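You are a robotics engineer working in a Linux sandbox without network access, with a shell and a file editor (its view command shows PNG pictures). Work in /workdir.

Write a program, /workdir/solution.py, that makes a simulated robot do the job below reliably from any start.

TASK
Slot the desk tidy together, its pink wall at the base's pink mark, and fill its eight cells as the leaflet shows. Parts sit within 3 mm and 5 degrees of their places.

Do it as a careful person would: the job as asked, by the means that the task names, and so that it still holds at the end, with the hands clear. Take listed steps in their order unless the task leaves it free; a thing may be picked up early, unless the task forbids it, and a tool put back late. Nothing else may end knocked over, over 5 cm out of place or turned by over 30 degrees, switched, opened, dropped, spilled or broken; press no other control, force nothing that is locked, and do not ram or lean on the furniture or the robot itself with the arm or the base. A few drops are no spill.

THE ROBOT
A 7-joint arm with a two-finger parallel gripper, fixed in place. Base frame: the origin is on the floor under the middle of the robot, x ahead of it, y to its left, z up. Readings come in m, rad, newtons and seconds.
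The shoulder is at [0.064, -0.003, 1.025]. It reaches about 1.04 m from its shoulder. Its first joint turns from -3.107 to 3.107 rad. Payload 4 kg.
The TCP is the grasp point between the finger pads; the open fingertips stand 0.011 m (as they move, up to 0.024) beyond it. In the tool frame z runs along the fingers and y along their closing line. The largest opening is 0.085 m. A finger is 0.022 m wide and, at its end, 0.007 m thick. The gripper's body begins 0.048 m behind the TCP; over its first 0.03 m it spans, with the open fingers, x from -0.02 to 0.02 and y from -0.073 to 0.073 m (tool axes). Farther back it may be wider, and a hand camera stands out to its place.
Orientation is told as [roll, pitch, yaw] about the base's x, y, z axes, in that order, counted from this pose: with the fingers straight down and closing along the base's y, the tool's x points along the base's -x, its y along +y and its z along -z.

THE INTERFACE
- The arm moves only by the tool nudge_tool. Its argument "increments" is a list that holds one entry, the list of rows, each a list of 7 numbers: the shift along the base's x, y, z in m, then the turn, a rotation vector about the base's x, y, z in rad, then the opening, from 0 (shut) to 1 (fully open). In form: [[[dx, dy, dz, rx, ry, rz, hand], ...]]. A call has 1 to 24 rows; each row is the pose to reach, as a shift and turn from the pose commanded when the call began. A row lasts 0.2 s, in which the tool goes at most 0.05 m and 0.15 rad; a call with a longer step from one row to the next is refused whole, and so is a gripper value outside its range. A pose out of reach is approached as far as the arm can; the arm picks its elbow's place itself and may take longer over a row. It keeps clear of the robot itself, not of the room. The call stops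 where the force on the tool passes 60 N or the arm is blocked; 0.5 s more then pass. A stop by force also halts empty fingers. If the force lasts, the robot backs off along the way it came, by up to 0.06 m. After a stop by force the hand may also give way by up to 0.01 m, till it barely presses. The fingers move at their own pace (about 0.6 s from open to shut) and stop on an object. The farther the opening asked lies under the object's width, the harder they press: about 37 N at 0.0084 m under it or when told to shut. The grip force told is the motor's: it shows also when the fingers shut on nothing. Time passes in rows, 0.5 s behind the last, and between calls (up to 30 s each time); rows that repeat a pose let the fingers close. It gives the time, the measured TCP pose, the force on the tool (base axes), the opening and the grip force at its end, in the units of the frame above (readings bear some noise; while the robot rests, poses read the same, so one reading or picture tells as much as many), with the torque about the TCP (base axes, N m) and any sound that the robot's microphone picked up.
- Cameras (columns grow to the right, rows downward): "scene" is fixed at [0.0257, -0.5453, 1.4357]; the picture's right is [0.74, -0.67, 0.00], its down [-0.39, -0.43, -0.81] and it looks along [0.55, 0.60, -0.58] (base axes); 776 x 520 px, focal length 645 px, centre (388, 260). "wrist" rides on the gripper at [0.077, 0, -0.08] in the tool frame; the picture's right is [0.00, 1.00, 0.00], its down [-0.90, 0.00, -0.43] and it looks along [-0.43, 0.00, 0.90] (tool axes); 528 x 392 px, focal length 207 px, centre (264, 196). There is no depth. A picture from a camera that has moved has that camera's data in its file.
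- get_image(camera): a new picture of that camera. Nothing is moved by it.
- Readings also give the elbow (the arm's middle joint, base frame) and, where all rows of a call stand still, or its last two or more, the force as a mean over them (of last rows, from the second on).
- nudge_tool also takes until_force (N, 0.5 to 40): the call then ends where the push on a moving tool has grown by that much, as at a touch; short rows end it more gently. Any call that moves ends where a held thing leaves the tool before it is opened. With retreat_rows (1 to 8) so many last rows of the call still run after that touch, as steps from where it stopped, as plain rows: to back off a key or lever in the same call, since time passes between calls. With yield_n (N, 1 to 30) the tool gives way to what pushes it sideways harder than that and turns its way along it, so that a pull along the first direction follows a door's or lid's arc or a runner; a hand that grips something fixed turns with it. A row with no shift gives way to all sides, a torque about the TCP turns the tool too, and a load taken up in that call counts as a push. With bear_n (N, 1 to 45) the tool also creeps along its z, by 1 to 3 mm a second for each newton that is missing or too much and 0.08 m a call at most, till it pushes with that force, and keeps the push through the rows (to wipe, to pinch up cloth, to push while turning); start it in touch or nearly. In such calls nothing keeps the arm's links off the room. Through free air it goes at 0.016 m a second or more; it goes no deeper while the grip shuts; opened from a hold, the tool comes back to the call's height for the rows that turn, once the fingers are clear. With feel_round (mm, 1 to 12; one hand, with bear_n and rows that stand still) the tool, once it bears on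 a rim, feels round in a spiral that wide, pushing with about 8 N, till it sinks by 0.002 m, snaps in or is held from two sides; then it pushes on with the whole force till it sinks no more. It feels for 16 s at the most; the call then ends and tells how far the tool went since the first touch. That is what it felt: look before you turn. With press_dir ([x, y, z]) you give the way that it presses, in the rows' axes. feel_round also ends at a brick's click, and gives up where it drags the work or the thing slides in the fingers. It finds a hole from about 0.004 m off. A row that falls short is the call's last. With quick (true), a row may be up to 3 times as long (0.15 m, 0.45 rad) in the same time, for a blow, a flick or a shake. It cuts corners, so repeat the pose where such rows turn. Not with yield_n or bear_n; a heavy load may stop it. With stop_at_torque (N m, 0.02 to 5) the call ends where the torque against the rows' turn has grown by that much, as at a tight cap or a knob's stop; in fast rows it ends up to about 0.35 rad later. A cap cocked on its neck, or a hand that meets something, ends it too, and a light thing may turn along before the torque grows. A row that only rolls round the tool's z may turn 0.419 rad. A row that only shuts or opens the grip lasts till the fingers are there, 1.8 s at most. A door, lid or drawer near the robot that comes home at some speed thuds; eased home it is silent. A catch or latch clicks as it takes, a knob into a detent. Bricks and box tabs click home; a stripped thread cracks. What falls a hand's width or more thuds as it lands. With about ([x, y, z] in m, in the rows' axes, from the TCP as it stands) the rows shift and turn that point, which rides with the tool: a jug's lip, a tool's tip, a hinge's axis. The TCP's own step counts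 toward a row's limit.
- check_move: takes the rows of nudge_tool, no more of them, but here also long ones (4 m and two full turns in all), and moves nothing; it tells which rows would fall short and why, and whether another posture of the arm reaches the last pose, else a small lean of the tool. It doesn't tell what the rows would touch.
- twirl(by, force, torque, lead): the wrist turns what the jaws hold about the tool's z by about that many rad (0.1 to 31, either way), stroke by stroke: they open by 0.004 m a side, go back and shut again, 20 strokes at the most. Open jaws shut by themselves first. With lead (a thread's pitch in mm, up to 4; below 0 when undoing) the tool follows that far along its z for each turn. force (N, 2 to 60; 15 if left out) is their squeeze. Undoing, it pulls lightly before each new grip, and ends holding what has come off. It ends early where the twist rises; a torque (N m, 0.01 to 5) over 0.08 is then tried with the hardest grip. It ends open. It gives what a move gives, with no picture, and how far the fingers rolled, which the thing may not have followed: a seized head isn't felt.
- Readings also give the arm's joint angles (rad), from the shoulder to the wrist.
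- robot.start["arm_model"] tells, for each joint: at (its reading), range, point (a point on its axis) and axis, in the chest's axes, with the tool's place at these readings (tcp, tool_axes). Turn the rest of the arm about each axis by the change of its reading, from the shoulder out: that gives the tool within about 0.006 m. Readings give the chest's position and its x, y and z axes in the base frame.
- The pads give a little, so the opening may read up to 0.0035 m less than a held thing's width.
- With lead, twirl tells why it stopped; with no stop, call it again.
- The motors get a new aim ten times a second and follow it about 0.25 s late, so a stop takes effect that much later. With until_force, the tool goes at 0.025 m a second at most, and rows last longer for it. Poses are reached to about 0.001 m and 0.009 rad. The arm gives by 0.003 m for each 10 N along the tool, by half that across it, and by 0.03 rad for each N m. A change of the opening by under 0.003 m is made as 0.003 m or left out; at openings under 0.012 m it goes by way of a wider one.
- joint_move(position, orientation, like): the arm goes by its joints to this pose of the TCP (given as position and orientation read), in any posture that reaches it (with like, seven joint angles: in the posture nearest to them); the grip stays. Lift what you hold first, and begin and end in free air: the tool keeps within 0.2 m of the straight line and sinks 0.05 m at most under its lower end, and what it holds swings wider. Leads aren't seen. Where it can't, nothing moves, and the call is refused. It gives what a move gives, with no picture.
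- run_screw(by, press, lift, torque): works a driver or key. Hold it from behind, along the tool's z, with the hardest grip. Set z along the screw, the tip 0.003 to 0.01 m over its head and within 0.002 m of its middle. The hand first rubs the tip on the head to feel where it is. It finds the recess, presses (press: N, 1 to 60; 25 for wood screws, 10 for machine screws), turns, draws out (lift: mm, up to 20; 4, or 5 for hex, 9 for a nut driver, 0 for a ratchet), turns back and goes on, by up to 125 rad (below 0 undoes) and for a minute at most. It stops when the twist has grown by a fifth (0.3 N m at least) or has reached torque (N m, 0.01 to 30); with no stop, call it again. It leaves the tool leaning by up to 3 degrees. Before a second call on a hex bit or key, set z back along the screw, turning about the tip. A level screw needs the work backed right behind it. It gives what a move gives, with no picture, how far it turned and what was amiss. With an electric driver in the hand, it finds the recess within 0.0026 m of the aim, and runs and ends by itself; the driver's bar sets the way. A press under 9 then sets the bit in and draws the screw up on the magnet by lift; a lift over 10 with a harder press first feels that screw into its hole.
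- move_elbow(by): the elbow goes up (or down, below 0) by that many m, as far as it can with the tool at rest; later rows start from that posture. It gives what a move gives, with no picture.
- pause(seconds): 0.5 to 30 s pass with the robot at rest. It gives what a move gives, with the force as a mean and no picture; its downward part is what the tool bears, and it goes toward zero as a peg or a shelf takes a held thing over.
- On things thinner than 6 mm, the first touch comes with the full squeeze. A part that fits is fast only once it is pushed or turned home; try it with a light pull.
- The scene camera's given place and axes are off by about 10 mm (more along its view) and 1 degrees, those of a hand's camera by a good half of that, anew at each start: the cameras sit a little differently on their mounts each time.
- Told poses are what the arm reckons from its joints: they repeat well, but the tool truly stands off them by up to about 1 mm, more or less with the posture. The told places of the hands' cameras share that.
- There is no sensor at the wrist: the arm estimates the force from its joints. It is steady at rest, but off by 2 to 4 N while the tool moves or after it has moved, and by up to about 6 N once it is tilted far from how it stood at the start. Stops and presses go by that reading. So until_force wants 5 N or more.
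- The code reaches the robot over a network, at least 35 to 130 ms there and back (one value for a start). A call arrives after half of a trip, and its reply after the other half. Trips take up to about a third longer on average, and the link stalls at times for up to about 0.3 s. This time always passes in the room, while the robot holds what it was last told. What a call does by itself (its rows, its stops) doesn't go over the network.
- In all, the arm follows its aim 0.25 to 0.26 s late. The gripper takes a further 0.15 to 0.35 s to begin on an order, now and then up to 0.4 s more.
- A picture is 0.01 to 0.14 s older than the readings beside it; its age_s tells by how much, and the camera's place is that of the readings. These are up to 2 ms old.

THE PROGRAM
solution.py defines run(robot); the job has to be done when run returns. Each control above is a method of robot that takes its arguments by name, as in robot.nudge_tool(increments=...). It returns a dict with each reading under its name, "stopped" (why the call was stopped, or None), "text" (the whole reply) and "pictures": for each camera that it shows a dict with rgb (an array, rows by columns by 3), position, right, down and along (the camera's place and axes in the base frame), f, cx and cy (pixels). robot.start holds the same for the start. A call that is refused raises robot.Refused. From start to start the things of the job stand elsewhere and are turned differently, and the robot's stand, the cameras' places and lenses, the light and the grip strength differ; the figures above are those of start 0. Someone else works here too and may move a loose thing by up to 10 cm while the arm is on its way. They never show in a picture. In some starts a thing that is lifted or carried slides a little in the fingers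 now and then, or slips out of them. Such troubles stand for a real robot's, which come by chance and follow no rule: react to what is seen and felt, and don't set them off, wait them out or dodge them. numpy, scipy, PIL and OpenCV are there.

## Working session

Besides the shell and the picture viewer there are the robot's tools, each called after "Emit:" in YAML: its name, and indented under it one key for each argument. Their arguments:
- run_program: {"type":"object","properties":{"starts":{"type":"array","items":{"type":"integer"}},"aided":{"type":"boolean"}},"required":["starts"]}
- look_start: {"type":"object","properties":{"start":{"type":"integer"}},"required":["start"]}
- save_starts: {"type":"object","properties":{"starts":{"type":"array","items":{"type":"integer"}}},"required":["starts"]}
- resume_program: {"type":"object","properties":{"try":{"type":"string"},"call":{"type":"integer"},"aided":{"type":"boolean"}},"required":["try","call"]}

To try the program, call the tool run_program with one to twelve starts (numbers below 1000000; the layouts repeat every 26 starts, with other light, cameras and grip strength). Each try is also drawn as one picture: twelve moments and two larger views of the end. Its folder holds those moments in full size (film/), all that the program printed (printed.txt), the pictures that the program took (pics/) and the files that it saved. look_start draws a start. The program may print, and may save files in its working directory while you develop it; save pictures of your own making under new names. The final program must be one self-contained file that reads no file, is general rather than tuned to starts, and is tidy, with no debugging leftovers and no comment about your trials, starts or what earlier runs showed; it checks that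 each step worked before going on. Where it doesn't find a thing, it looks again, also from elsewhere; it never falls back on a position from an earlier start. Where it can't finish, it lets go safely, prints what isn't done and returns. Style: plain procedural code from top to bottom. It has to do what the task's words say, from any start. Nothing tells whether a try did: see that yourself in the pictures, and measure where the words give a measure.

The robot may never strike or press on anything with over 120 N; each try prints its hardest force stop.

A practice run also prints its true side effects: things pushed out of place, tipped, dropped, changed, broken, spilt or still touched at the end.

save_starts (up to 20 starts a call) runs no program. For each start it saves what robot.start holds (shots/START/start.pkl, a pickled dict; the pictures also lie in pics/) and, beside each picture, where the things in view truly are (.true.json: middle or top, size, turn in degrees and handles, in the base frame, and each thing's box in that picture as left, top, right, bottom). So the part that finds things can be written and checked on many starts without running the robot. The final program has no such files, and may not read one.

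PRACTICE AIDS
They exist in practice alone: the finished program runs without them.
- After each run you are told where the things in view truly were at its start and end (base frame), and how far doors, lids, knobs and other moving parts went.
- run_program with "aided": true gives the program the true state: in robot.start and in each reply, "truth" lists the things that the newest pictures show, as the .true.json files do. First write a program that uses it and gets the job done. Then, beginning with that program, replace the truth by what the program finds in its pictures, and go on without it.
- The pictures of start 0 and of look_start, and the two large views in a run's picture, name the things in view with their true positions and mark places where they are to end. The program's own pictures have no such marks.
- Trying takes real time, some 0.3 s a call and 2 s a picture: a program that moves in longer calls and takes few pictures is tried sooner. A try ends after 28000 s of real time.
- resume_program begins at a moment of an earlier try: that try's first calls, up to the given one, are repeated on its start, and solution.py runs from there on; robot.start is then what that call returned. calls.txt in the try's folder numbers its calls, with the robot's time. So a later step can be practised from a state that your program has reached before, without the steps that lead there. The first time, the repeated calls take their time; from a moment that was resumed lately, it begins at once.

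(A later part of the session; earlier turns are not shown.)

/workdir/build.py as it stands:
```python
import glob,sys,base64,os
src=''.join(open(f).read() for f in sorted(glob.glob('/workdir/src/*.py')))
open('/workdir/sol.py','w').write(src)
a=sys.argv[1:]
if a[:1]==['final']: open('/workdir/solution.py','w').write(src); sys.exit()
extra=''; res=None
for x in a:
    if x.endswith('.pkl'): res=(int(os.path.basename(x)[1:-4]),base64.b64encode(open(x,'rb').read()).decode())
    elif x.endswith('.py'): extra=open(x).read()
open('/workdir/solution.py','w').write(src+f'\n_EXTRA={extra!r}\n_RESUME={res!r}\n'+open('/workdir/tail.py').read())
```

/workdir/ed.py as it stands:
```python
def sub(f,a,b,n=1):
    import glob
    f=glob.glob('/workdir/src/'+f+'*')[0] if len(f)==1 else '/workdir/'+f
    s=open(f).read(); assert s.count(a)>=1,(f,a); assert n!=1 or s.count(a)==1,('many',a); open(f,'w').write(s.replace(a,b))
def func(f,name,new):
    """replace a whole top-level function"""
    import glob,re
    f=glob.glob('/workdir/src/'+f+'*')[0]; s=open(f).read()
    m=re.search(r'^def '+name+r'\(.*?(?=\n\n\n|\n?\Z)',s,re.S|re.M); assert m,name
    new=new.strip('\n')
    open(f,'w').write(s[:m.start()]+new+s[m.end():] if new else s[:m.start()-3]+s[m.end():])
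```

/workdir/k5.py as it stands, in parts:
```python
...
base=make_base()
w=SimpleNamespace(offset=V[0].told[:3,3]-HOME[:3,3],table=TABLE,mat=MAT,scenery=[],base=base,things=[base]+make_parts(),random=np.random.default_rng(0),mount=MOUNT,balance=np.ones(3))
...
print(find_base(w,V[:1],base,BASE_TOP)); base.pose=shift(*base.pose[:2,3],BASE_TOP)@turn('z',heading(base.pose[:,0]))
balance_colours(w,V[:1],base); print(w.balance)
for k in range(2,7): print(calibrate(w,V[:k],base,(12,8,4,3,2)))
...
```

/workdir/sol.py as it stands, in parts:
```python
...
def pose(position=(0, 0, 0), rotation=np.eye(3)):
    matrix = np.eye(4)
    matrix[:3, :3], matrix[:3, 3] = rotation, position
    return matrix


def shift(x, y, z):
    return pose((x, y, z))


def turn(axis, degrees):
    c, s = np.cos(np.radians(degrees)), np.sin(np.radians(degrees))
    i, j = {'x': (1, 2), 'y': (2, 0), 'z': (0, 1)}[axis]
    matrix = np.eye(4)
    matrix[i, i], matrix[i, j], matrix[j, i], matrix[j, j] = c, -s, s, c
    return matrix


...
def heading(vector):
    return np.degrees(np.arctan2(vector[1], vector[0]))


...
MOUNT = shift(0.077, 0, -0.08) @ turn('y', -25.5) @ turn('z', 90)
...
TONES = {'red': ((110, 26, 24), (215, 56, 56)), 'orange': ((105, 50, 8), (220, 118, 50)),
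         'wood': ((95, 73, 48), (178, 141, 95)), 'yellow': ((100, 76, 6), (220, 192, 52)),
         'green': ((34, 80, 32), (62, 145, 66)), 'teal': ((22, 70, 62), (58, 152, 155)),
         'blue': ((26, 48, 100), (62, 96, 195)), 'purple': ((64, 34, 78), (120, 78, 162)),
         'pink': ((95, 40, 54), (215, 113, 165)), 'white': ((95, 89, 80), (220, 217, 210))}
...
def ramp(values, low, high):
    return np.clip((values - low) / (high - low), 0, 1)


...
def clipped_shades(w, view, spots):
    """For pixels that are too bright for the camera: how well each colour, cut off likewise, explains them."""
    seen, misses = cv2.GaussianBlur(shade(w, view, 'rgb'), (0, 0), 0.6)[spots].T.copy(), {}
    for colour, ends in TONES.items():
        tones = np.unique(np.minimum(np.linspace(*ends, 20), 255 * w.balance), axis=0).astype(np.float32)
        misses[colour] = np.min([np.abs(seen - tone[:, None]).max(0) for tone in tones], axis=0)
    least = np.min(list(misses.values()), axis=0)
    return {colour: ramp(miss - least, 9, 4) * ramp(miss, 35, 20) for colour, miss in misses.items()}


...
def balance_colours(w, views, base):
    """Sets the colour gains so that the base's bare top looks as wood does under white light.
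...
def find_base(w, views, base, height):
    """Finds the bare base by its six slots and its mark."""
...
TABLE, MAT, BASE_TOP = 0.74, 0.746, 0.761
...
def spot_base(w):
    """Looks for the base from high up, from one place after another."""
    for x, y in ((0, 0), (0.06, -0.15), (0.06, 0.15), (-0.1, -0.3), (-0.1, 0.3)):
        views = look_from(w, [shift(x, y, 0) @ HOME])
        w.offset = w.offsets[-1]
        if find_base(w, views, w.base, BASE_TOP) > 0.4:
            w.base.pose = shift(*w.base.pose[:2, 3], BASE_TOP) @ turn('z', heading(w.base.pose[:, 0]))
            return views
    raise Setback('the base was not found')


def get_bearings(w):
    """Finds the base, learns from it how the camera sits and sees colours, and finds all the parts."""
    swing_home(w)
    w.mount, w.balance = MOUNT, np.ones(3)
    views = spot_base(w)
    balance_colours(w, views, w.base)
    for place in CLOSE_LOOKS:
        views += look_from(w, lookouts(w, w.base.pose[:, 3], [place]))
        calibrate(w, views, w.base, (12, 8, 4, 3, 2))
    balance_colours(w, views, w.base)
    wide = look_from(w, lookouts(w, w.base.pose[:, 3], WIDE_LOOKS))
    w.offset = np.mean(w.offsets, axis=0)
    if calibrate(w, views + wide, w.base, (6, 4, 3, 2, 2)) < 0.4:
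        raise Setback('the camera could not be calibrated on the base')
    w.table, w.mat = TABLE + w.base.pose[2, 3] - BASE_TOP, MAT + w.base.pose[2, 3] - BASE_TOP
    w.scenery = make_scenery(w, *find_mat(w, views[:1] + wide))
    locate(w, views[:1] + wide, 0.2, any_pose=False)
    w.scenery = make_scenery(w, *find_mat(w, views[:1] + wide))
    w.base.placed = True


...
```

View /workdir/v/m.png

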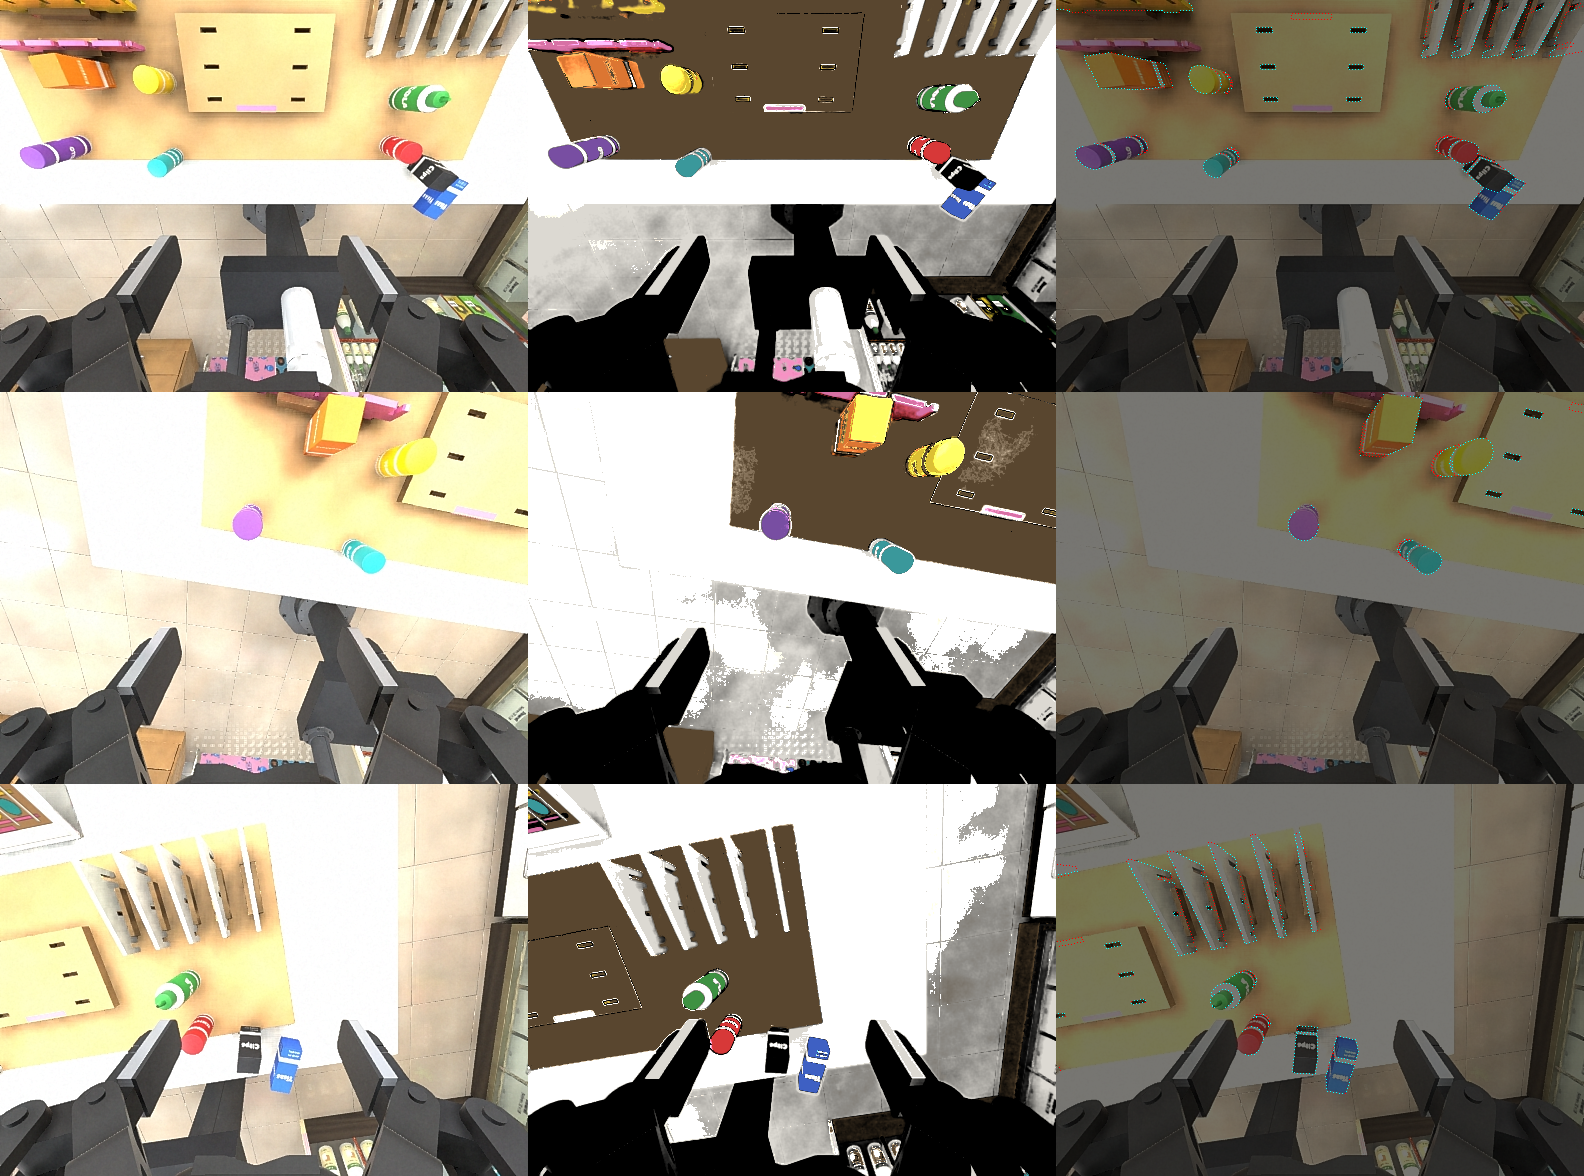

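```bash
cd /workdir && cat > k6.py <<'E'
from ed import *
sub('b',"""    return {colour: ramp(miss - least, 9, 4) * ramp(miss, 35, 20) for colour, miss in misses.items()}
""","""    shades = {colour: ramp(miss - least, 9, 4) * ramp(miss, 35, 20) for colour, miss in misses.items()}
    return {colour: shades[colour] * (1 - 0.5 * shades['white'] * (colour != 'white')) for colour in TONES}
""")
sub('e',"""        if find_base(w, views, w.base, BASE_TOP) > 0.4:
            w.base.pose = shift(*w.base.pose[:2, 3], BASE_TOP) @ turn('z', heading(w.base.pose[:, 0]))
            return views
""","""        w.balance = np.ones(3)
        if find_base(w, views, w.base, BASE_TOP) > 0.4:
            balance_colours(w, views, w.base)
            if find_base(w, views, w.base, BASE_TOP) > 0.4:
                w.base.pose = shift(*w.base.pose[:2, 3], BASE_TOP) @ turn('z', heading(w.base.pose[:, 0]))
                return views
""")
sub('e','''    """Looks for the base from high up, from one place after another."""''','''    """Looks for the base from high up, from one place after another. Its mark is told once the colours are right."""''')
sub('e',"""    w.mount, w.balance = MOUNT, np.ones(3)
    views = spot_base(w)
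    balance_colours(w, views, w.base)
""","""    w.mount = MOUNT
    views = spot_base(w)
""")
E
python k6.py; sed -i "s/^balance_colours(w,V\[:1\],base); print(w.balance)/balance_colours(w,V[:1],base); print(w.balance); print(find_base(w,V[:1],base,BASE_TOP)); base.pose=shift(*base.pose[:2,3],BASE_TOP)@turn('z',heading(base.pose[:,0]))/" k5.py; python k5.py
```

```text
0.6924617788784968
[0.51 0.51 0.49]
0.7950189336275859
0.8141500619675616
0.8163420388455798
0.8140932043023655
0.8149654352318473
0.8116333406993321
[0.47 0.46 0.45]
0.8074523511840599 [635.2  109.55 760.5 ] 0.04511351514271244
[0.64 0.11 0.75] (np.float64(316.0000000000003), np.float64(836.0000000000007))
pink wall [661.93 394.66 769.94] 5 90 0.26
yellow wall [710.37 394.94 775.92] 0 90 0.31
teal wall [760.33 394.77 781.97] 0 90 0.6
cross wall 1 [710.26 -75.33 779.35] 0 0 0.51
cross wall 2 [ 710.15 -125.75  779.89] 0 0 0.54
cross wall 3 [ 710.55 -175.76  780.01] 0 0 0.52
cross wall 4 [ 710.02 -225.51  780.25] 0 0 0.5
cross wall 5 [ 711.54 -277.01  787.11] 4 -178 0.42
green bottle [ 589.42 -144.73  802.2 ] 0 -1 0.46
orange box [621.05 373.9  794.69] 0 6 0.55
purple tube [505.78 450.71 794.02] 0 -1 0.52
blue box [ 401.03 -279.56  758.15] 90 -110 0.59
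black box [ 461.1  -224.74  778.64] 11 73 0.64
red pot [ 506.93 -148.68  780.15] 0 2 0.45
yellow pot [613.03 265.72 780.48] 0 0 0.48
teal stick [483.53 273.35 784.04] 0 0 0.47
42.832343339920044
```

```bash
cd /workdir && python build.py
```

```text
(no output)
```

Emit:
run_program:
  starts: [621,794,746]
  aided: true

```text
start 621: the program ran to its end; ended at 846 s after 439 calls; force stops 0; side effects: none; picture: runs/050_start621/film.png
truly, at the start (base frame, m): long pink wall middle [0.66, 0.395, 0.77], turned -90.0 degrees; long yellow wall middle [0.71, 0.395, 0.776], turned -90.0 degrees; long teal wall middle [0.76, 0.395, 0.782], turned -90.0 degrees; white cross wall middle [0.71, -0.075, 0.779], turned -90.0 degrees; white cross wall middle [0.71, -0.125, 0.779], turned -90.0 degrees; white cross wall middle [0.71, -0.175, 0.779], turned -90.0 degrees; white cross wall middle [0.71, -0.225, 0.779], turned -90.0 degrees; white cross wall middle [0.71, -0.275, 0.779], turned -90.0 degrees; green glue bottle middle [0.589, -0.144, 0.803], turned 169.0 degrees; orange crayon box middle [0.621, 0.374, 0.796], turned -84.0 degrees; purple glitter tube middle [0.506, 0.451, 0.796], turned 140.0 degrees; blue chalk box middle [0.401, -0.279, 0.758], turned -112.0 degrees; red poster paint pot middle [0.507, -0.148, 0.782], turned -111.0 degrees; black clip box middle [0.461, -0.223, 0.78], turned 162.0 degrees; yellow poster paint pot middle [0.613, 0.266, 0.782], turned -111.0 degrees; teal glue stick middle [0.484, 0.274, 0.787], turned 33.0 degrees
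truly, at the end (base frame, m): long pink wall middle [0.586, 0.109, 0.776], turned -90.0 degrees; long yellow wall middle [0.634, 0.11, 0.782], turned -90.0 degrees; long teal wall middle [0.682, 0.11, 0.788], turned -89.0 degrees; white cross wall middle [0.634, 0.11, 0.794], turned -90.0 degrees; white cross wall middle [0.633, 0.206, 0.794], turned -90.0 degrees; white cross wall middle [0.635, 0.014, 0.794], turned -90.0 degrees; white cross wall middle [0.633, 0.157, 0.794], turned -90.0 degrees; white cross wall middle [0.634, 0.061, 0.794], turned -90.0 degrees; green glue bottle middle [0.657, 0.183, 0.818], turned -169.0 degrees; orange crayon box middle [0.658, 0.134, 0.811], turned 0.0 degrees; purple glitter tube middle [0.658, 0.086, 0.811], turned 147.0 degrees; blue chalk box middle [0.658, 0.038, 0.808], turned 90.0 degrees; red poster paint pot middle [0.61, 0.181, 0.797], turned 178.0 degrees; black clip box middle [0.61, 0.133, 0.797], turned -179.0 degrees; yellow poster paint pot middle [0.61, 0.085, 0.797], turned -79.0 degrees; teal glue stick middle [0.611, 0.037, 0.802], turned -39.0 degrees
Setback: there is no room to take the cross wall 5.
The desk tidy is put together and filled.

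start 794: the program ran to its end; ended at 876 s after 447 calls; force stops 0; side effects: none; picture: runs/050_start794/film.png
truly, at the start (base frame, m): long pink wall middle [0.61, 0.345, 0.77], turned -90.0 degrees; long yellow wall middle [0.66, 0.345, 0.776], turned -90.0 degrees; long teal wall middle [0.71, 0.345, 0.782], turned -90.0 degrees; white cross wall middle [0.66, -0.125, 0.779], turned -90.0 degrees; white cross wall middle [0.66, -0.175, 0.779], turned -90.0 degrees; white cross wall middle [0.66, -0.225, 0.779], turned -90.0 degrees; white cross wall middle [0.66, -0.275, 0.779], turned -90.0 degrees; white cross wall middle [0.66, -0.325, 0.779], turned -90.0 degrees; green glue bottle middle [0.4, -0.288, 0.797], turned 180.0 degrees; orange crayon box middle [0.364, 0.261, 0.758], turned -32.0 degrees; purple glitter tube middle [0.441, 0.314, 0.796], turned -20.0 degrees; blue chalk box middle [0.441, -0.355, 0.793], turned 41.0 degrees; red poster paint pot middle [0.395, -0.211, 0.776], turned 19.0 degrees; black clip box middle [0.561, -0.156, 0.782], turned -79.0 degrees; yellow poster paint pot middle [0.489, 0.42, 0.782], turned -81.0 degrees; teal glue stick middle [0.525, 0.279, 0.787], turned 44.0 degrees
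truly, at the end (base frame, m): long pink wall middle [0.534, 0.061, 0.776], turned -90.0 degrees; long yellow wall middle [0.582, 0.061, 0.782], turned -90.0 degrees; long teal wall middle [0.63, 0.061, 0.788], turned -90.0 degrees; white cross wall middle [0.582, 0.061, 0.794], turned -90.0 degrees; white cross wall middle [0.582, 0.157, 0.794], turned -90.0 degrees; white cross wall middle [0.582, -0.035, 0.794], turned -90.0 degrees; white cross wall middle [0.582, 0.109, 0.794], turned -90.0 degrees; white cross wall middle [0.582, 0.013, 0.794], turned -90.0 degrees; green glue bottle middle [0.605, 0.133, 0.818], turned -129.0 degrees; orange crayon box middle [0.607, 0.086, 0.811], turned 90.0 degrees; purple glitter tube middle [0.606, 0.038, 0.811], turned -6.0 degrees; blue chalk box middle [0.605, -0.011, 0.808], turned 0.0 degrees; red poster paint pot middle [0.558, 0.133, 0.797], turned -179.0 degrees; black clip box middle [0.558, 0.085, 0.797], turned -90.0 degrees; yellow poster paint pot middle [0.559, 0.037, 0.797], turned -74.0 degrees; teal glue stick middle [0.559, -0.011, 0.802], turned 44.0 degrees
Setback: there is no room to take the cross wall 5.
Setback: the orange box has shifted in the fingers.
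The desk tidy is put together and filled.

start 746: the program ran to its end; ended at 750 s after 404 calls; force stops 0; side effects: none; picture: runs/050_start746/film.png
truly, at the start (base frame, m): long pink wall middle [0.56, 0.395, 0.77], turned -90.0 degrees; long yellow wall middle [0.61, 0.395, 0.776], turned -90.0 degrees; long teal wall middle [0.66, 0.395, 0.782], turned -90.0 degrees; white cross wall middle [0.61, -0.075, 0.779], turned -90.0 degrees; white cross wall middle [0.61, -0.125, 0.779], turned -90.0 degrees; white cross wall middle [0.61, -0.175, 0.779], turned -90.0 degrees; white cross wall middle [0.61, -0.225, 0.779], turned -90.0 degrees; white cross wall middle [0.61, -0.275, 0.779], turned -90.0 degrees; green glue bottle middle [0.445, -0.096, 0.803], turned -111.0 degrees; orange crayon box middle [0.501, 0.416, 0.796], turned 9.0 degrees; purple glitter tube middle [0.315, 0.474, 0.758], turned 91.0 degrees; blue chalk box middle [0.535, -0.369, 0.787], turned -120.0 degrees; red poster paint pot middle [0.347, -0.239, 0.776], turned -6.0 degrees; black clip box middle [0.383, -0.007, 0.782], turned 177.0 degrees; yellow poster paint pot middle [0.382, 0.341, 0.782], turned -50.0 degrees; teal glue stick middle [0.509, 0.298, 0.787], turned 89.0 degrees
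truly, at the end (base frame, m): long pink wall middle [0.484, 0.11, 0.776], turned -90.0 degrees; long yellow wall middle [0.532, 0.11, 0.782], turned -90.0 degrees; long teal wall middle [0.58, 0.11, 0.788], turned -90.0 degrees; white cross wall middle [0.532, 0.11, 0.794], turned -90.0 degrees; white cross wall middle [0.532, 0.206, 0.794], turned -90.0 degrees; white cross wall middle [0.532, 0.014, 0.794], turned -90.0 degrees; white cross wall middle [0.532, 0.159, 0.794], turned -90.0 degrees; white cross wall middle [0.532, 0.063, 0.794], turned -90.0 degrees; green glue bottle middle [0.556, 0.182, 0.818], turned -87.0 degrees; orange crayon box middle [0.556, 0.136, 0.811], turned 90.0 degrees; purple glitter tube middle [0.557, 0.086, 0.811], turned -96.0 degrees; blue chalk box middle [0.557, 0.039, 0.808], turned 0.0 degrees; red poster paint pot middle [0.507, 0.182, 0.797], turned 158.0 degrees; black clip box middle [0.508, 0.135, 0.797], turned -180.0 degrees; yellow poster paint pot middle [0.508, 0.086, 0.797], turned -5.0 degrees; teal glue stick middle [0.509, 0.038, 0.802], turned 93.0 degrees
The desk tidy is put together and filled.
```

```bash
cd /workdir && grep -v "drive\|grip True" runs/050_start794/log.txt | cut -c1-150 | head -230
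```

```text
  25 calibrate 12 0.8 [585.3  61.4 760.8] 0.1
  25  search pink wall [0.58, 0.55, 0.16, 0.07]
  25  search yellow wall [0.49, 0.49, 0.2, 0.19]
  25  search teal wall [0.63, 0.63, 0.63, 0.23]
  25  search cross wall 1 [0.54, 0.53, 0.52, 0.52, 0.51, 0.5, 0.49, 0.48]
  25  search green bottle [0.42, 0.05, 0.02, 0.02, 0.02, 0.01, 0.01, 0.01]
  25  search orange box [0.46, 0.31, 0.19, 0.17, 0.05, 0.05, 0.04, 0.03]
  25  search purple tube [0.44, 0.06, 0.04, 0.04, 0.04, 0.03, 0.03, 0.03]
  25  search blue box [0.48, 0.13, 0.09, 0.06, 0.05, 0.05, 0.04, 0.04]
  25  search black box [0.56, 0.07, 0.06, 0.05, 0.04, 0.03, 0.03, 0.03]
  25  search red pot [0.36, 0.09, 0.06, 0.05, 0.03, 0.03, 0.03, 0.03]
  25  search yellow pot [0.54, 0.08, 0.06, 0.04, 0.03, 0.02, 0.02, 0.02]
  25  search teal stick [0.52, 0.51, 0.07, 0.05, 0.02, 0.02, 0.02, 0.02]
  25 located pink wall [609.8 346.8 770.5] err[-0.2  1.8  0.5] tilt 0.1/0 yaw 90.1/-90.0
  25 located yellow wall [660.1 346.8 776.2] err[0.1 1.8 0.2] tilt 0.1/0 yaw 90.1/-90.0
  25 located teal wall [710.  347.  782.2] err[-0.   2.   0.2] tilt 0.2/0 yaw 90.1/-90.0
  25 located cross wall 1 [ 660.8 -123.5  779.8] err[0.8 1.5 0.8] tilt 0.0/0 yaw 0.3/-90.0
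  25 located cross wall 2 [ 661.1 -173.7  780.1] err[1.1 1.3 1.1] tilt 0.1/0 yaw 0.1/-90.0
  25 located cross wall 3 [ 660.6 -223.6  779.4] err[0.6 1.4 0.4] tilt 0.0/0 yaw -0.0/-90.0
  25 located cross wall 4 [ 661.  -273.5  780.2] err[1.  1.5 1.2] tilt 0.1/0 yaw 0.1/-90.0
  25 located cross wall 5 [ 662.2 -324.9  786.9] err[2.2 0.1 7.9] tilt 4.1/0 yaw -178.6/-90.0
  25 located green bottle [ 400.6 -287.5  796. ] err[ 0.6  0.5 -1. ] tilt 0.0/0 yaw 0.6/180.0
  25 located orange box [363.6 261.5 757.4] err[-0.4  0.5 -0.6] tilt 90.0/90 yaw -53.6/-32.0
  25 located purple tube [440.7 315.2 794.9] err[-0.3  1.2 -1.1] tilt 0.0/0 yaw 0.6/-20.0
  25 located blue box [ 441.3 -354.6  790.4] err[ 0.3  0.4 -2.6] tilt 0.0/0 yaw 42.3/41.0
  25 located black box [ 561.3 -154.6  781.8] err[ 0.3  1.4 -0.2] tilt 0.0/0 yaw 10.4/-79.0
  25 located red pot [ 395.5 -209.7  775. ] err[ 0.5  1.3 -1. ] tilt 0.0/0 yaw -0.4/19.0
  25 located yellow pot [488.3 421.6 781. ] err[-0.7  1.6 -1. ] tilt 0.0/0 yaw -0.9/-81.0
  25 located teal stick [524.7 280.8 785.9] err[-0.3  1.8 -1.1] tilt 0.0/0 yaw -0.3/44.0
  25 == ADVANCE pink wall t 48.3 cpu 37
  25  pick pink wall at [609.9 346.8 755. ] grip [ 0.   0.  45.5] lean 0 spin 90 open 0.026 seat handtilt 0
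  28   loose pink wall 0.64 [-0.7  0.2  0.1  0.1  0.  -0.1] err[-0.4  1.1  0.6] tilt 0.0/0 yaw 90.0/-90.0
  30   loose pink wall 0.86 [ 0.   0.2  0.1 -0.1 -0.1  0.1] err[-0.6  1.2  0.7] tilt 0.1/0 yaw 90.1/-90.0
  34   held 0.38 [-0.3 -0.   0.  -0.   0.   0. ] err[0.4 0.3 0.2] tilt 15.8/16 yaw 90.5/-90.0
  34   tidy 0.7 [ 0.3  0.1  0.  -0.1]
  36   held 0.41 [-0.2  0.  -0.3  0.   0.2  0. ] err[-0.1  0.2 -0.2] tilt 15.8/16 yaw 90.4/-90.0
  36   tidy 0.67 [-0.3 -0.3  0.   0. ]
  38   held 0.41 [0. 0. 0. 0. 0. 0.] err[-0.1  0.7  0.4] tilt 16.1/16 yaw 89.9/-90.0
  38   tidy 0.73 [0.2 0.1 0.  0.2]
  42  insert 0.3
  48  tidy 0.7 [-1.4  0.4  0.  -0.2]
  48  misfit pink wall 0.1 [-0.1 -0.2  0.3  0.4 -0.2  0.1] err[0.3 0.4 0.6] tilt 0.4/0 yaw 90.2/-90.0
  48  inspect pink wall 0.74
  48  misfit pink wall 0.15 [ 0.3 -0.   0.6 -0.2 -0.2  0.1] err[0.1 0.8 0.9] tilt 0.2/0 yaw 90.1/-90.0
  48 == ADVANCE yellow wall t 117.5 cpu 40
  48  pick yellow wall at [660.1 346.8 754.7] grip [ 0.   0.  49.5] lean 0 spin 90 open 0.026 seat handtilt 0
  51   loose yellow wall 0.89 [-0.6  0.4  0.3  0.  -0.1  0.1] err[-0.3  1.2  0.5] tilt 0.1/0 yaw 90.2/-90.0
  53   loose yellow wall 0.88 [ 0.1  0.2  0.2  0.1 -0.2 -0.1] err[-0.5  1.3  0.7] tilt 0.2/0 yaw 90.1/-90.0
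  57   held 0.3 [-0.3  0.   0.   0.  -0.5 -0. ] err[0.3 1.4 0.6] tilt 15.9/16 yaw 90.4/-90.0
  57   tidy 0.71 [ 0.2  0.4 -0.   0.1]
  59   held 0.32 [ 0. -0.  0. -0. -0. -0.] err[-0.1  0.7  0.1] tilt 16.2/16 yaw 90.3/-90.0
  59   tidy 0.67 [-0.2 -0.5  0.  -0. ]
  61   held 0.31 [ 0.  0. -0. -0.  0.  0.] err[-0.   1.1  0.3] tilt 16.2/16 yaw 90.3/-90.0
  61   tidy 0.55 [-0.2  0.1  0.  -0. ]
  65  insert 0.2
  71  tidy 0.88 [-1.1  0.3 -0.  -0. ]
  71  misfit yellow wall 0.13 [-0.3 -0.2  0.2  0.4  0.1 -0.1] err[-0.1  0.6  0.5] tilt 0.4/0 yaw 90.0/-90.0
  71  inspect yellow wall 0.86
  71  misfit yellow wall 0.05 [ 0.1  0.   0.1 -0.1 -0.2 -0. ] err[-0.3  1.   0.4] tilt 0.3/0 yaw 90.1/-90.0
  71 == ADVANCE teal wall t 157.8 cpu 43
  71  pick teal wall at [710.1 347.  754.7] grip [ 0.  0. 60.] lean 30 spin 90 open 0.026 seat handtilt 30
  74   loose teal wall 0.79 [-0.5  0.3 -0.   0.2 -0.  -0.1] err[-0.2  1.5  0.2] tilt 0.0/0 yaw 90.0/-90.0
  76   loose teal wall 0.85 [ 0.2  0.  -0.  -0.  -0.   0. ] err[-0.3  1.7  0.2] tilt 0.1/0 yaw 90.0/-90.0
  80   held 0.36 [-0.7 -0.   1.  -0.  -0.3 -0. ] err[0.1 0.8 0.3] tilt 15.5/16 yaw 90.1/-90.0
  80   tidy 0.78 [ 0.3  0.5 -0.  -0.1]
  82   held 0.39 [-0.2  0.   0.3  0.  -0.  -0. ] err[0.  0.5 1.2] tilt 16.2/16 yaw 90.1/-90.0
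  82   tidy 0.73 [-0.2 -0.6 -0.  -0. ]
  84   held 0.4 [-0.  0.  0. -0.  0.  0.] err[0.1 0.6 1. ] tilt 16.2/16 yaw 90.1/-90.0
  84   tidy 0.84 [-0.1 -0.2 -0.   0. ]
  88  insert 0.9
  94  tidy 0.85 [-1.4  0.5 -0.   0. ]
  94  misfit teal wall 0.31 [-0.5 -0.6  0.9  0.3 -0.  -0.1] err[0.1 0.7 1.1] tilt 0.4/0 yaw 90.0/-90.0
  94  inspect teal wall 0.89
  94  misfit teal wall 0.06 [ 0.  -0.1 -0.2 -0.1 -0.2 -0. ] err[-0.4  1.1  0. ] tilt 0.2/0 yaw 90.1/-90.0
  94 == ADVANCE cross wall 1 t 197.9 cpu 45
  94  pick cross wall 1 at [ 660.9 -123.5  746.3] grip [ 5.5  0.  60. ] lean 0 spin 0 open 0.026 seat handtilt 0
  97   loose cross wall 1 0.84 [-0.3 -0.1  0.2 -0.  -0.  -0.2] err[0.5 1.4 0.9] tilt 0.0/0 yaw 0.0/-90.0
  99   loose cross wall 1 0.87 [-0.4  0.1 -0.1  0.  -0.1  0.1] err[0.1 1.5 0.8] tilt 0.1/0 yaw 0.1/-90.0
 103   held 0.58 [ 0.3 -0.   0.  -0.   0.   0. ] err[0.3 1.  0.3] tilt 0.2/0 yaw 0.5/-90.0
 103   tidy 0.85 [ 0.5  0.1 -0.   0. ]
 105   held 0.25 [ 0.   0.   0.3  0.  -0.   0. ] err[-0.3  0.4  0.8] tilt 0.1/0 yaw 0.5/-90.0
 105   tidy 0.9 [-0.4 -0.1  0.  -0. ]
 107   held 0.27 [-0.   0.   0.3  0.  -0.  -0. ] err[0.3 1.  1.3] tilt 0.1/0 yaw 0.0/-90.0
 107   tidy 0.92 [ 0.1 -0.3  0.  -0. ]
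 111  insert 18.7
 117  tidy 0.89 [-0.2  0.4  0.   0. ]
 117  misfit cross wall 1 3.74 [ 0.2 -0.6 18.7 -0.1  0.  -0.2] err[ 0.6  0.7 19. ] tilt 0.1/0 yaw -0.1/-90.0
 117  inspect cross wall 1 0.39
 117  misfit cross wall 1 0.13 [-0.  -0.2  0.6 -0.2  0.3 -0.1] err[0.5 1.  0.9] tilt 0.3/0 yaw 0.0/-90.0
 117 == ADVANCE cross wall 2 t 233.7 cpu 48
 117  pick cross wall 2 at [ 661.1 -173.6  746.6] grip [ 5.5  0.  60. ] lean 0 spin 0 open 0.026 seat handtilt 0
 120   loose cross wall 2 0.82 [-0.5 -0.   0.1 -0.1  0.   0. ] err[0.6 1.3 1.1] tilt 0.0/0 yaw 0.1/-90.0
 122   loose cross wall 2 0.87 [-0.2  0.2  0.  -0.1 -0.1  0. ] err[0.4 1.5 1.2] tilt 0.1/0 yaw 0.2/-90.0
 126   held 0.57 [ 0.7 -0.   0.7  0.   0.   0. ] err[0.5 1.1 2. ] tilt 0.1/0 yaw 0.2/-90.0
 126   tidy 0.85 [ 0.  -0.4 -0.  -0. ]
 128   held 0.26 [0. 0. 0. 0. 0. 0.] err[-0.1  0.7  1.5] tilt 0.1/0 yaw 0.2/-90.0
 128   tidy 0.89 [-0.3 -0.   0.   0. ]
 130   held 0.27 [-0.  0.  0.  0.  0. -0.] err[0.3 0.8 1.5] tilt 0.1/0 yaw 0.2/-90.0
 130   tidy 0.89 [ 0.3  0.3 -0.  -0. ]
 134  insert 18.5
 140  tidy 0.85 [-0.   0.2  0.  -0.1]
 140  misfit cross wall 2 3.7 [ 0.5 -0.3 18.5 -0.   0.   0. ] err[ 0.9  0.9 18.8] tilt 0.0/0 yaw 0.1/-90.0
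 140  inspect cross wall 2 0.43
 140  misfit cross wall 2 0.11 [-0.1  0.1  0.5 -0.1 -0.   0. ] err[0.3 1.3 0.8] tilt 0.1/0 yaw 0.1/-90.0
 140 == ADVANCE cross wall 3 t 271.7 cpu 51
 140  pick cross wall 3 at [ 660.6 -223.6  745.9] grip [ 5.5  0.  60. ] lean 0 spin 0 open 0.026 seat handtilt 0
 143   loose cross wall 3 0.85 [ 0.  -0.1  0.1 -0.  -0.   0.1] err[0.6 1.2 0.5] tilt 0.0/0 yaw 0.1/-90.0
 145   loose cross wall 3 0.88 [-0.2 -0.1  0.1 -0.  -0.1 -0. ] err[0.4 1.2 0.7] tilt 0.1/0 yaw 0.1/-90.0
 149   held 0.59 [-0.5 -0.   0.   0.   0.2  0. ] err[0.1 0.2 0.7] tilt 0.3/0 yaw 0.1/-90.0
 149   tidy 0.79 [0.1 0.2 0.  0.1]
 151   held 0.27 [ 0. -0.  0.  0.  0.  0.] err[-0.3  0.7  0.1] tilt 0.3/0 yaw 0.1/-90.0
 151   tidy 0.82 [-0.4  0.2  0.  -0. ]
 153   held 0.27 [ 0.  0. -0. -0. -0. -0.] err[0.3 0.7 0.1] tilt 0.3/0 yaw 0.1/-90.0
 153   tidy 0.81 [ 0.2 -0.5  0.  -0. ]
 157  insert 17.9
 163  tidy 0.8 [0.2 0.2 0.  0.2]
 163  misfit cross wall 3 3.59 [-0.2 -0.4 17.9 -0.3 -0.  -0.3] err[-0.2  0.9 18.3] tilt 0.3/0 yaw -0.0/-90.0
 163  inspect cross wall 3 0.7
 163  misfit cross wall 3 0.13 [ 0.4  0.1  0.1 -0.   0.  -0.3] err[0.4 1.4 0.5] tilt 0.1/0 yaw 0.1/-90.0
 163 == ADVANCE cross wall 4 t 309.4 cpu 54
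 163  pick cross wall 4 at [ 661.  -273.5  746.7] grip [ 5.5  0.  60. ] lean 0 spin 0 open 0.026 seat handtilt 0
 166   loose cross wall 4 0.84 [-0.4 -0.5  0.1 -0.   0.1  0.2] err[0.6 1.  1.3] tilt 0.0/0 yaw 0.2/-90.0
 168   loose cross wall 4 0.87 [ 0.1  0.3 -0.1  0.  -0.  -0. ] err[0.7 1.3 1.1] tilt 0.1/0 yaw 0.2/-90.0
 172   held 0.58 [-0.5 -0.   0.   0.   0.2 -0. ] err[0.1 1.2 0.9] tilt 0.2/0 yaw 0.4/-90.0
 172   tidy 0.81 [ 0.  -0.3  0.  -0.1]
 174   held 0.29 [ 0.  -0.  -0.3 -0.  -0.   0. ] err[0.4 0.9 0.2] tilt 0.4/0 yaw 0.3/-90.0
 174   tidy 0.83 [ 0.   0.1 -0.   0. ]
 176   held 0.29 [ 0.  0.  0. -0. -0. -0.] err[0.5 1.  0.6] tilt 0.4/0 yaw 0.3/-90.0
 176   tidy 0.81 [-0. -0.  0.  0.]
 180  insert 17.6
 186  tidy 0.8 [ 0.1  0.2  0.1 -0.1]
 186  misfit cross wall 4 3.5 [ 0.1 -0.4 17.5 -0.2  0.1  0. ] err[-0.4  0.9 18. ] tilt 0.3/0 yaw 0.2/-90.0
 186  inspect cross wall 4 0.37
 186  misfit cross wall 4 0.13 [ 0.2  0.1  0.5 -0.1 -0.3  0. ] err[-0.4  1.4  1. ] tilt 0.3/0 yaw 0.2/-90.0
 186 == ADVANCE cross wall 5 t 348.5 cpu 57
 186  misfit cross wall 5 116.2 [  79.3 -339.4   -7.6   -0.8   -6.3 -178.7] err[2.2 0.1 7.9] tilt 4.1/0 yaw -178.6/-90.0
 186  SETBACK there is no room to take the cross wall 5
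 186 RECOVER
 189   tidy 0.69 [0.5 0.1 0.  0. ]
 189   tidy 0.69 [-1.9 -1.6  0.   0. ]
 189   tidy 0.3 [0. 0. 0. 0.]
 189   tidy 0.32 [0. 0. 0. 0.]
 189   tidy 0.02 [ 0.  0.  0. -0.]
 189  refind [0.5 0.1 0.  0. ]
 189 == ADVANCE cross wall 5 t 354.8 cpu 59
 189  SURVEY cross wall 5
 199   tidy 0.55 [-0.6 -0.7  0.   0. ]
 199    search cross wall 5 [0.54, 0.23, 0.22, 0.18, 0.17, 0.17, 0.15, 0.03]
 199    hunt cross wall 5 [0.56, 0.56, 0.55, 0.21]
 199    hunt cross wall 5 [0.56, 0.56, 0.55, 0.55]
 199   located cross wall 5 [ 660.8 -323.8  780.1] err[0.8 1.2 1.1] tilt 0.2/0 yaw 0.0/-90.0
 199  misfit cross wall 5 115.59 [  77.7 -337.8  -14.4    0.1   -0.1   -0.2] err[0.8 1.2 1.1] tilt 0.2/0 yaw 0.0/-90.0
 199 == ADVANCE cross wall 5 t 372.8 cpu 73
 199  pick cross wall 5 at [ 660.8 -323.8  746.6] grip [ 5.5  0.  60. ] lean 0 spin 0 open 0.026 seat handtilt 0
 202   loose cross wall 5 0.85 [ 0.3 -0.1  0.1 -0.1  0.1  0.1] err[1.1 1.1 1.2] tilt 0.0/0 yaw 0.2/-90.0
 204   loose cross wall 5 0.88 [-0.2  0.1  0.1  0.1 -0.  -0. ] err[0.9 1.2 1.3] tilt 0.1/0 yaw 0.1/-90.0
 208   held 0.54 [-1.   0.  -0.7  0.  -0.  -0. ] err[-0.   0.8  0.7] tilt 0.3/0 yaw 0.3/-90.0
 208   tidy 0.8 [0.1 0.6 0.  0. ]
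 210   held 0.27 [-0.  -0.   0.3 -0.   0.   0. ] err[0.  1.1 0.5] tilt 0.2/0 yaw 0.3/-90.0
 210   tidy 0.8 [-0.1 -0.   0.  -0. ]
 212   held 0.29 [ 0.   0.   0.3 -0.   0.  -0. ] err[0.4 1.1 0.9] tilt 0.3/0 yaw 0.3/-90.0
 212   tidy 0.83 [ 0.1  0.1 -0.   0. ]
 216  insert 18.0
 222  tidy 0.81 [-0.1  0.2  0.   0. ]
 222  misfit cross wall 5 3.59 [ 0.2 -0.4 17.9  0.1 -0.1 -0.1] err[-0.   1.1 18.5] tilt 0.2/0 yaw 0.2/-90.0
 222  inspect cross wall 5 0.39
 222  misfit cross wall 5 0.06 [ 0.1 -0.1 -0.1 -0.1  0.1 -0. ] err[-0.2  1.3  0.4] tilt 0.1/0 yaw 0.3/-90.0
 222 == ADVANCE green bottle t 424.6 cpu 76
 222  pick green bottle at [ 400.6 -287.5  738.5] grip [ 0.   0.  90.2] lean 0 spin -39 open 0.056 seat handtilt 0
 225   loose green bottle 0.31 [-0.4  0.1 -0.1  0.   0.  -0.3] err[ 0.4  0.8 -1.1] tilt 0.0/0 yaw -39.7/180.0
 227   loose green bottle 0.4 [ 0.   0.   0.2  0.   0.  -1.4] err[ 0.4  0.7 -0.9] tilt 0.1/0 yaw -41.1/180.0
 231   held 0.5 [ 0.3  0.3  0.3  0.  -0.2 -0. ] err[-0.1  1.  -1.5] tilt 0.4/0 yaw 10.2/-129.0
 231   tidy 0.82 [ 0.1 -0.4  0.  -0.1]
 233   held 0.55 [ 0.3  0.3  0.1  0.1 -0.2 -0. ] err[ 0.   1.3 -1.4] tilt 0.4/0 yaw 10.1/-129.0
 233   tidy 0.85 [-0.3 -0.1  0.   0. ]
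 235  insert -1.0
 241  tidy 0.8 [0.4 0.1 0.  0. ]
 241  misfit green bottle 0.24 [-0.4 -0.1 -1.1 -0.2  0.  -0. ] err[ 0.2  2.2 -0.5] tilt 0.2/0 yaw 10.1/-129.0
 241  inspect green bottle 0.57
 241  misfit green bottle 0.2 [ 0.1 -0.4 -0.7  0.5 -0.5 -0. ] err[ 0.7  1.9 -0.1] tilt 0.7/0 yaw 10.1/-129.0
 241 == ADVANCE orange box t 460.1 cpu 80
 241  pick orange box at [402.9 230.6 757.4] grip [-10.2   0.   65. ] lean 90 spin 142 open 0.056 ('carry', [471.0, -311.0, 764.0], 90) handtilt 0
 245   loose orange box 0.56 [ 0.1  0.1 -0.2  0.2 -0.  -0. ] err[-0.2  0.4 -0.6] tilt 90.0/90 yaw -29.6/-32.0
 247   loose orange box 0.68 [-0.1  0.3 -0.6 -0.   0.  -0. ] err[ 0.1 -0.3 -0.5] tilt 90.0/90 yaw 17.2/-32.0
 252  held 0.12 [0. 0. 0. 0. 0. 0.] err[-0.7  0.1 23. ] tilt 89.8/57 yaw 73.7/30.0
 252  SETBACK the orange box has shifted in the fingers
 252 RECOVER
 255   tidy 0.67 [0.1 0.  0.  0.1]
 255   tidy 0.67 [-2.1 -3.7  0.   0.1]
 255   tidy 0.35 [ 0.  0.  0. -0.]
 255   tidy 0.09 [ 0.  0.  0. -0.]
 255   tidy 0.3 [-0.  0.  0. -0.]
 255  refind [0.1 0.  0.  0.1]
 255  ASIDE
 258    STOP stopped in row 5: the force on the tool changed by as much as was asked; the commanded pose now lies on the row's line, as far along as t
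 259 == ADVANCE orange box t 506.4 cpu 84
 259  SURVEY orange box
 269   tidy 0.53 [ 0.5 -0.2  0.  -0.3]
 269    search orange box [0.63, 0.41, 0.18, 0.18, 0.15, 0.12, 0.04, 0.04]
 269   located orange box [ 531.3 -267.3  764. ] err[0.3 0.7 0. ] tilt 90.0/90 yaw -150.8/5.0
 269  misfit orange box 120.78 [ -75.  -353.4  -47.1   23.1   87.8  -23.1] err[0.3 0.7 0. ] tilt 90.0/90 yaw -150.8/5.0
 269 == ADVANCE orange box t 522.5 cpu 87
 269  pick orange box at [ 487.8 -242.7  764. ] grip [-10.2   0.   65. ] lean 90 spin -30 open 0.056 ('carry', [471.0, -311.0, 764.0], 90) handtilt 0
 272   loose orange box 0.63 [ 1.1 -0.2 -0.4  0.1 -0.   0. ] err[-0.1  0.6 -1.1] tilt 90.0/90 yaw 111.6/5.0
 274   loose orange box 0.68 [-0.4  0.1  0.  -0.1  0.  -0. ] err[ 0.   0.8 -0.7] tilt 90.0/90 yaw -144.1/5.0
 278  held 0.49 [ 0.2  0.2  0.2  0.1 -0.  -0. ] err[-0.7  0.3 -0.8] tilt 89.8/90 yaw -10.0/-65.0
 281   STOP stopped in row 16: the force on the tool changed by as much as was asked; the commanded pose now lies on the row's line, as far along as t
 282 == ADVANCE orange box t 555.0 cpu 89
 282  pick orange box at [ 470.7 -311.   763.8] grip [ 7.2  0.  72.2] lean 45 spin -150 open 0.056 ('carry', [514.0, -258.0, 746.0], 0) handtilt 45
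 286   loose orange box 0.68 [-0.2  0.5  0.6  0.4 -0.   0. ] err[ 0.7  0.2 -0.5] tilt 90.0/90 yaw 15.5/5.0
 288   loose orange box 0.73 [-0.8  0.3  0.   0.  -0.   0. ] err[ 0.8 -0.1 -1.3] tilt 90.0/90 yaw 19.6/5.0
 294  held 0.74 [-2.3  0.5 -1.6  0.3  0.1  0.2] err[ 1.  -2.  -1.4] tilt 0.3/0 yaw 120.1/-60.0
 297   STOP stopped in row 15: the force on the tool changed by as much as was asked; the commanded pose now lies on the row's line, as far along as t
 298 == ADVANCE orange box t 595.8 cpu 91
 298  pick orange box at [ 514.  -258.   745.8] grip [ 0.   0.  91.2] lean 0 spin -60 open 0.056 seat handtilt 0
 302   loose orange box 0.67 [-3.4  1.6 -1.3 -0.   0.  -0. ] err[ 0.7  1.7 -1.6] tilt 0.0/0 yaw -60.0/-60.0
 304   loose orange box 0.76 [-0.   0.2  0.2  0.  -0.  -0. ] err[ 0.8  1.8 -1.4] tilt 0.0/0 yaw -60.0/-60.0
 309   held 0.41 [ 0.1  0.   0.2  0.  -0.1 -0. ] err[ 0.5  0.2 -1.2] tilt 0.2/1 yaw 89.8/90.0
 309   tidy 0.73 [-0.3  0.2 -0.   0.2]
 311   held 0.56 [ 0.5  0.   0.1 -0.  -0.2 -0. ] err[-0.  -0.2 -1.6] tilt 0.3/1 yaw 90.3/90.0
 311   tidy 0.76 [-0.3 -0.3 -0.   0.1]
 313  insert -1.2
 319  tidy 0.82 [-0.   0.2 -0.  -0.1]
 319  misfit orange box 0.3 [-0.2 -0.5 -1.1 -0.  -0.   0. ] err[-0.9  0.  -1. ] tilt 0.0/0 yaw 90.2/90.0
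 319  inspect orange box 0.65
 319  misfit orange box 0.47 [ 0.4 -1.2 -1.  -0.3  0.5 -0.1] err[-0.2  0.6 -0.9] tilt 0.6/0 yaw 90.1/90.0
 319 == ADVANCE purple tube t 635.9 cpu 93
 319  pick purple tube at [440.6 315.2 744.9] grip [ 0.   0.  91.2] lean 0 spin 41 open 0.056 seat handtilt 0
 322   loose purple tube 0.49 [-0.4  0.2 -0.7 -0.  -0.  -0.1] err[-0.8  1.1 -1.8] tilt 0.0/0 yaw 40.5/-20.0
 324   loose purple tube 0.57 [-0.5 -0.1 -0.  -0.   0.   0.8] err[-1.1  0.7 -1.8] tilt 0.0/0 yaw 41.3/-20.0
```

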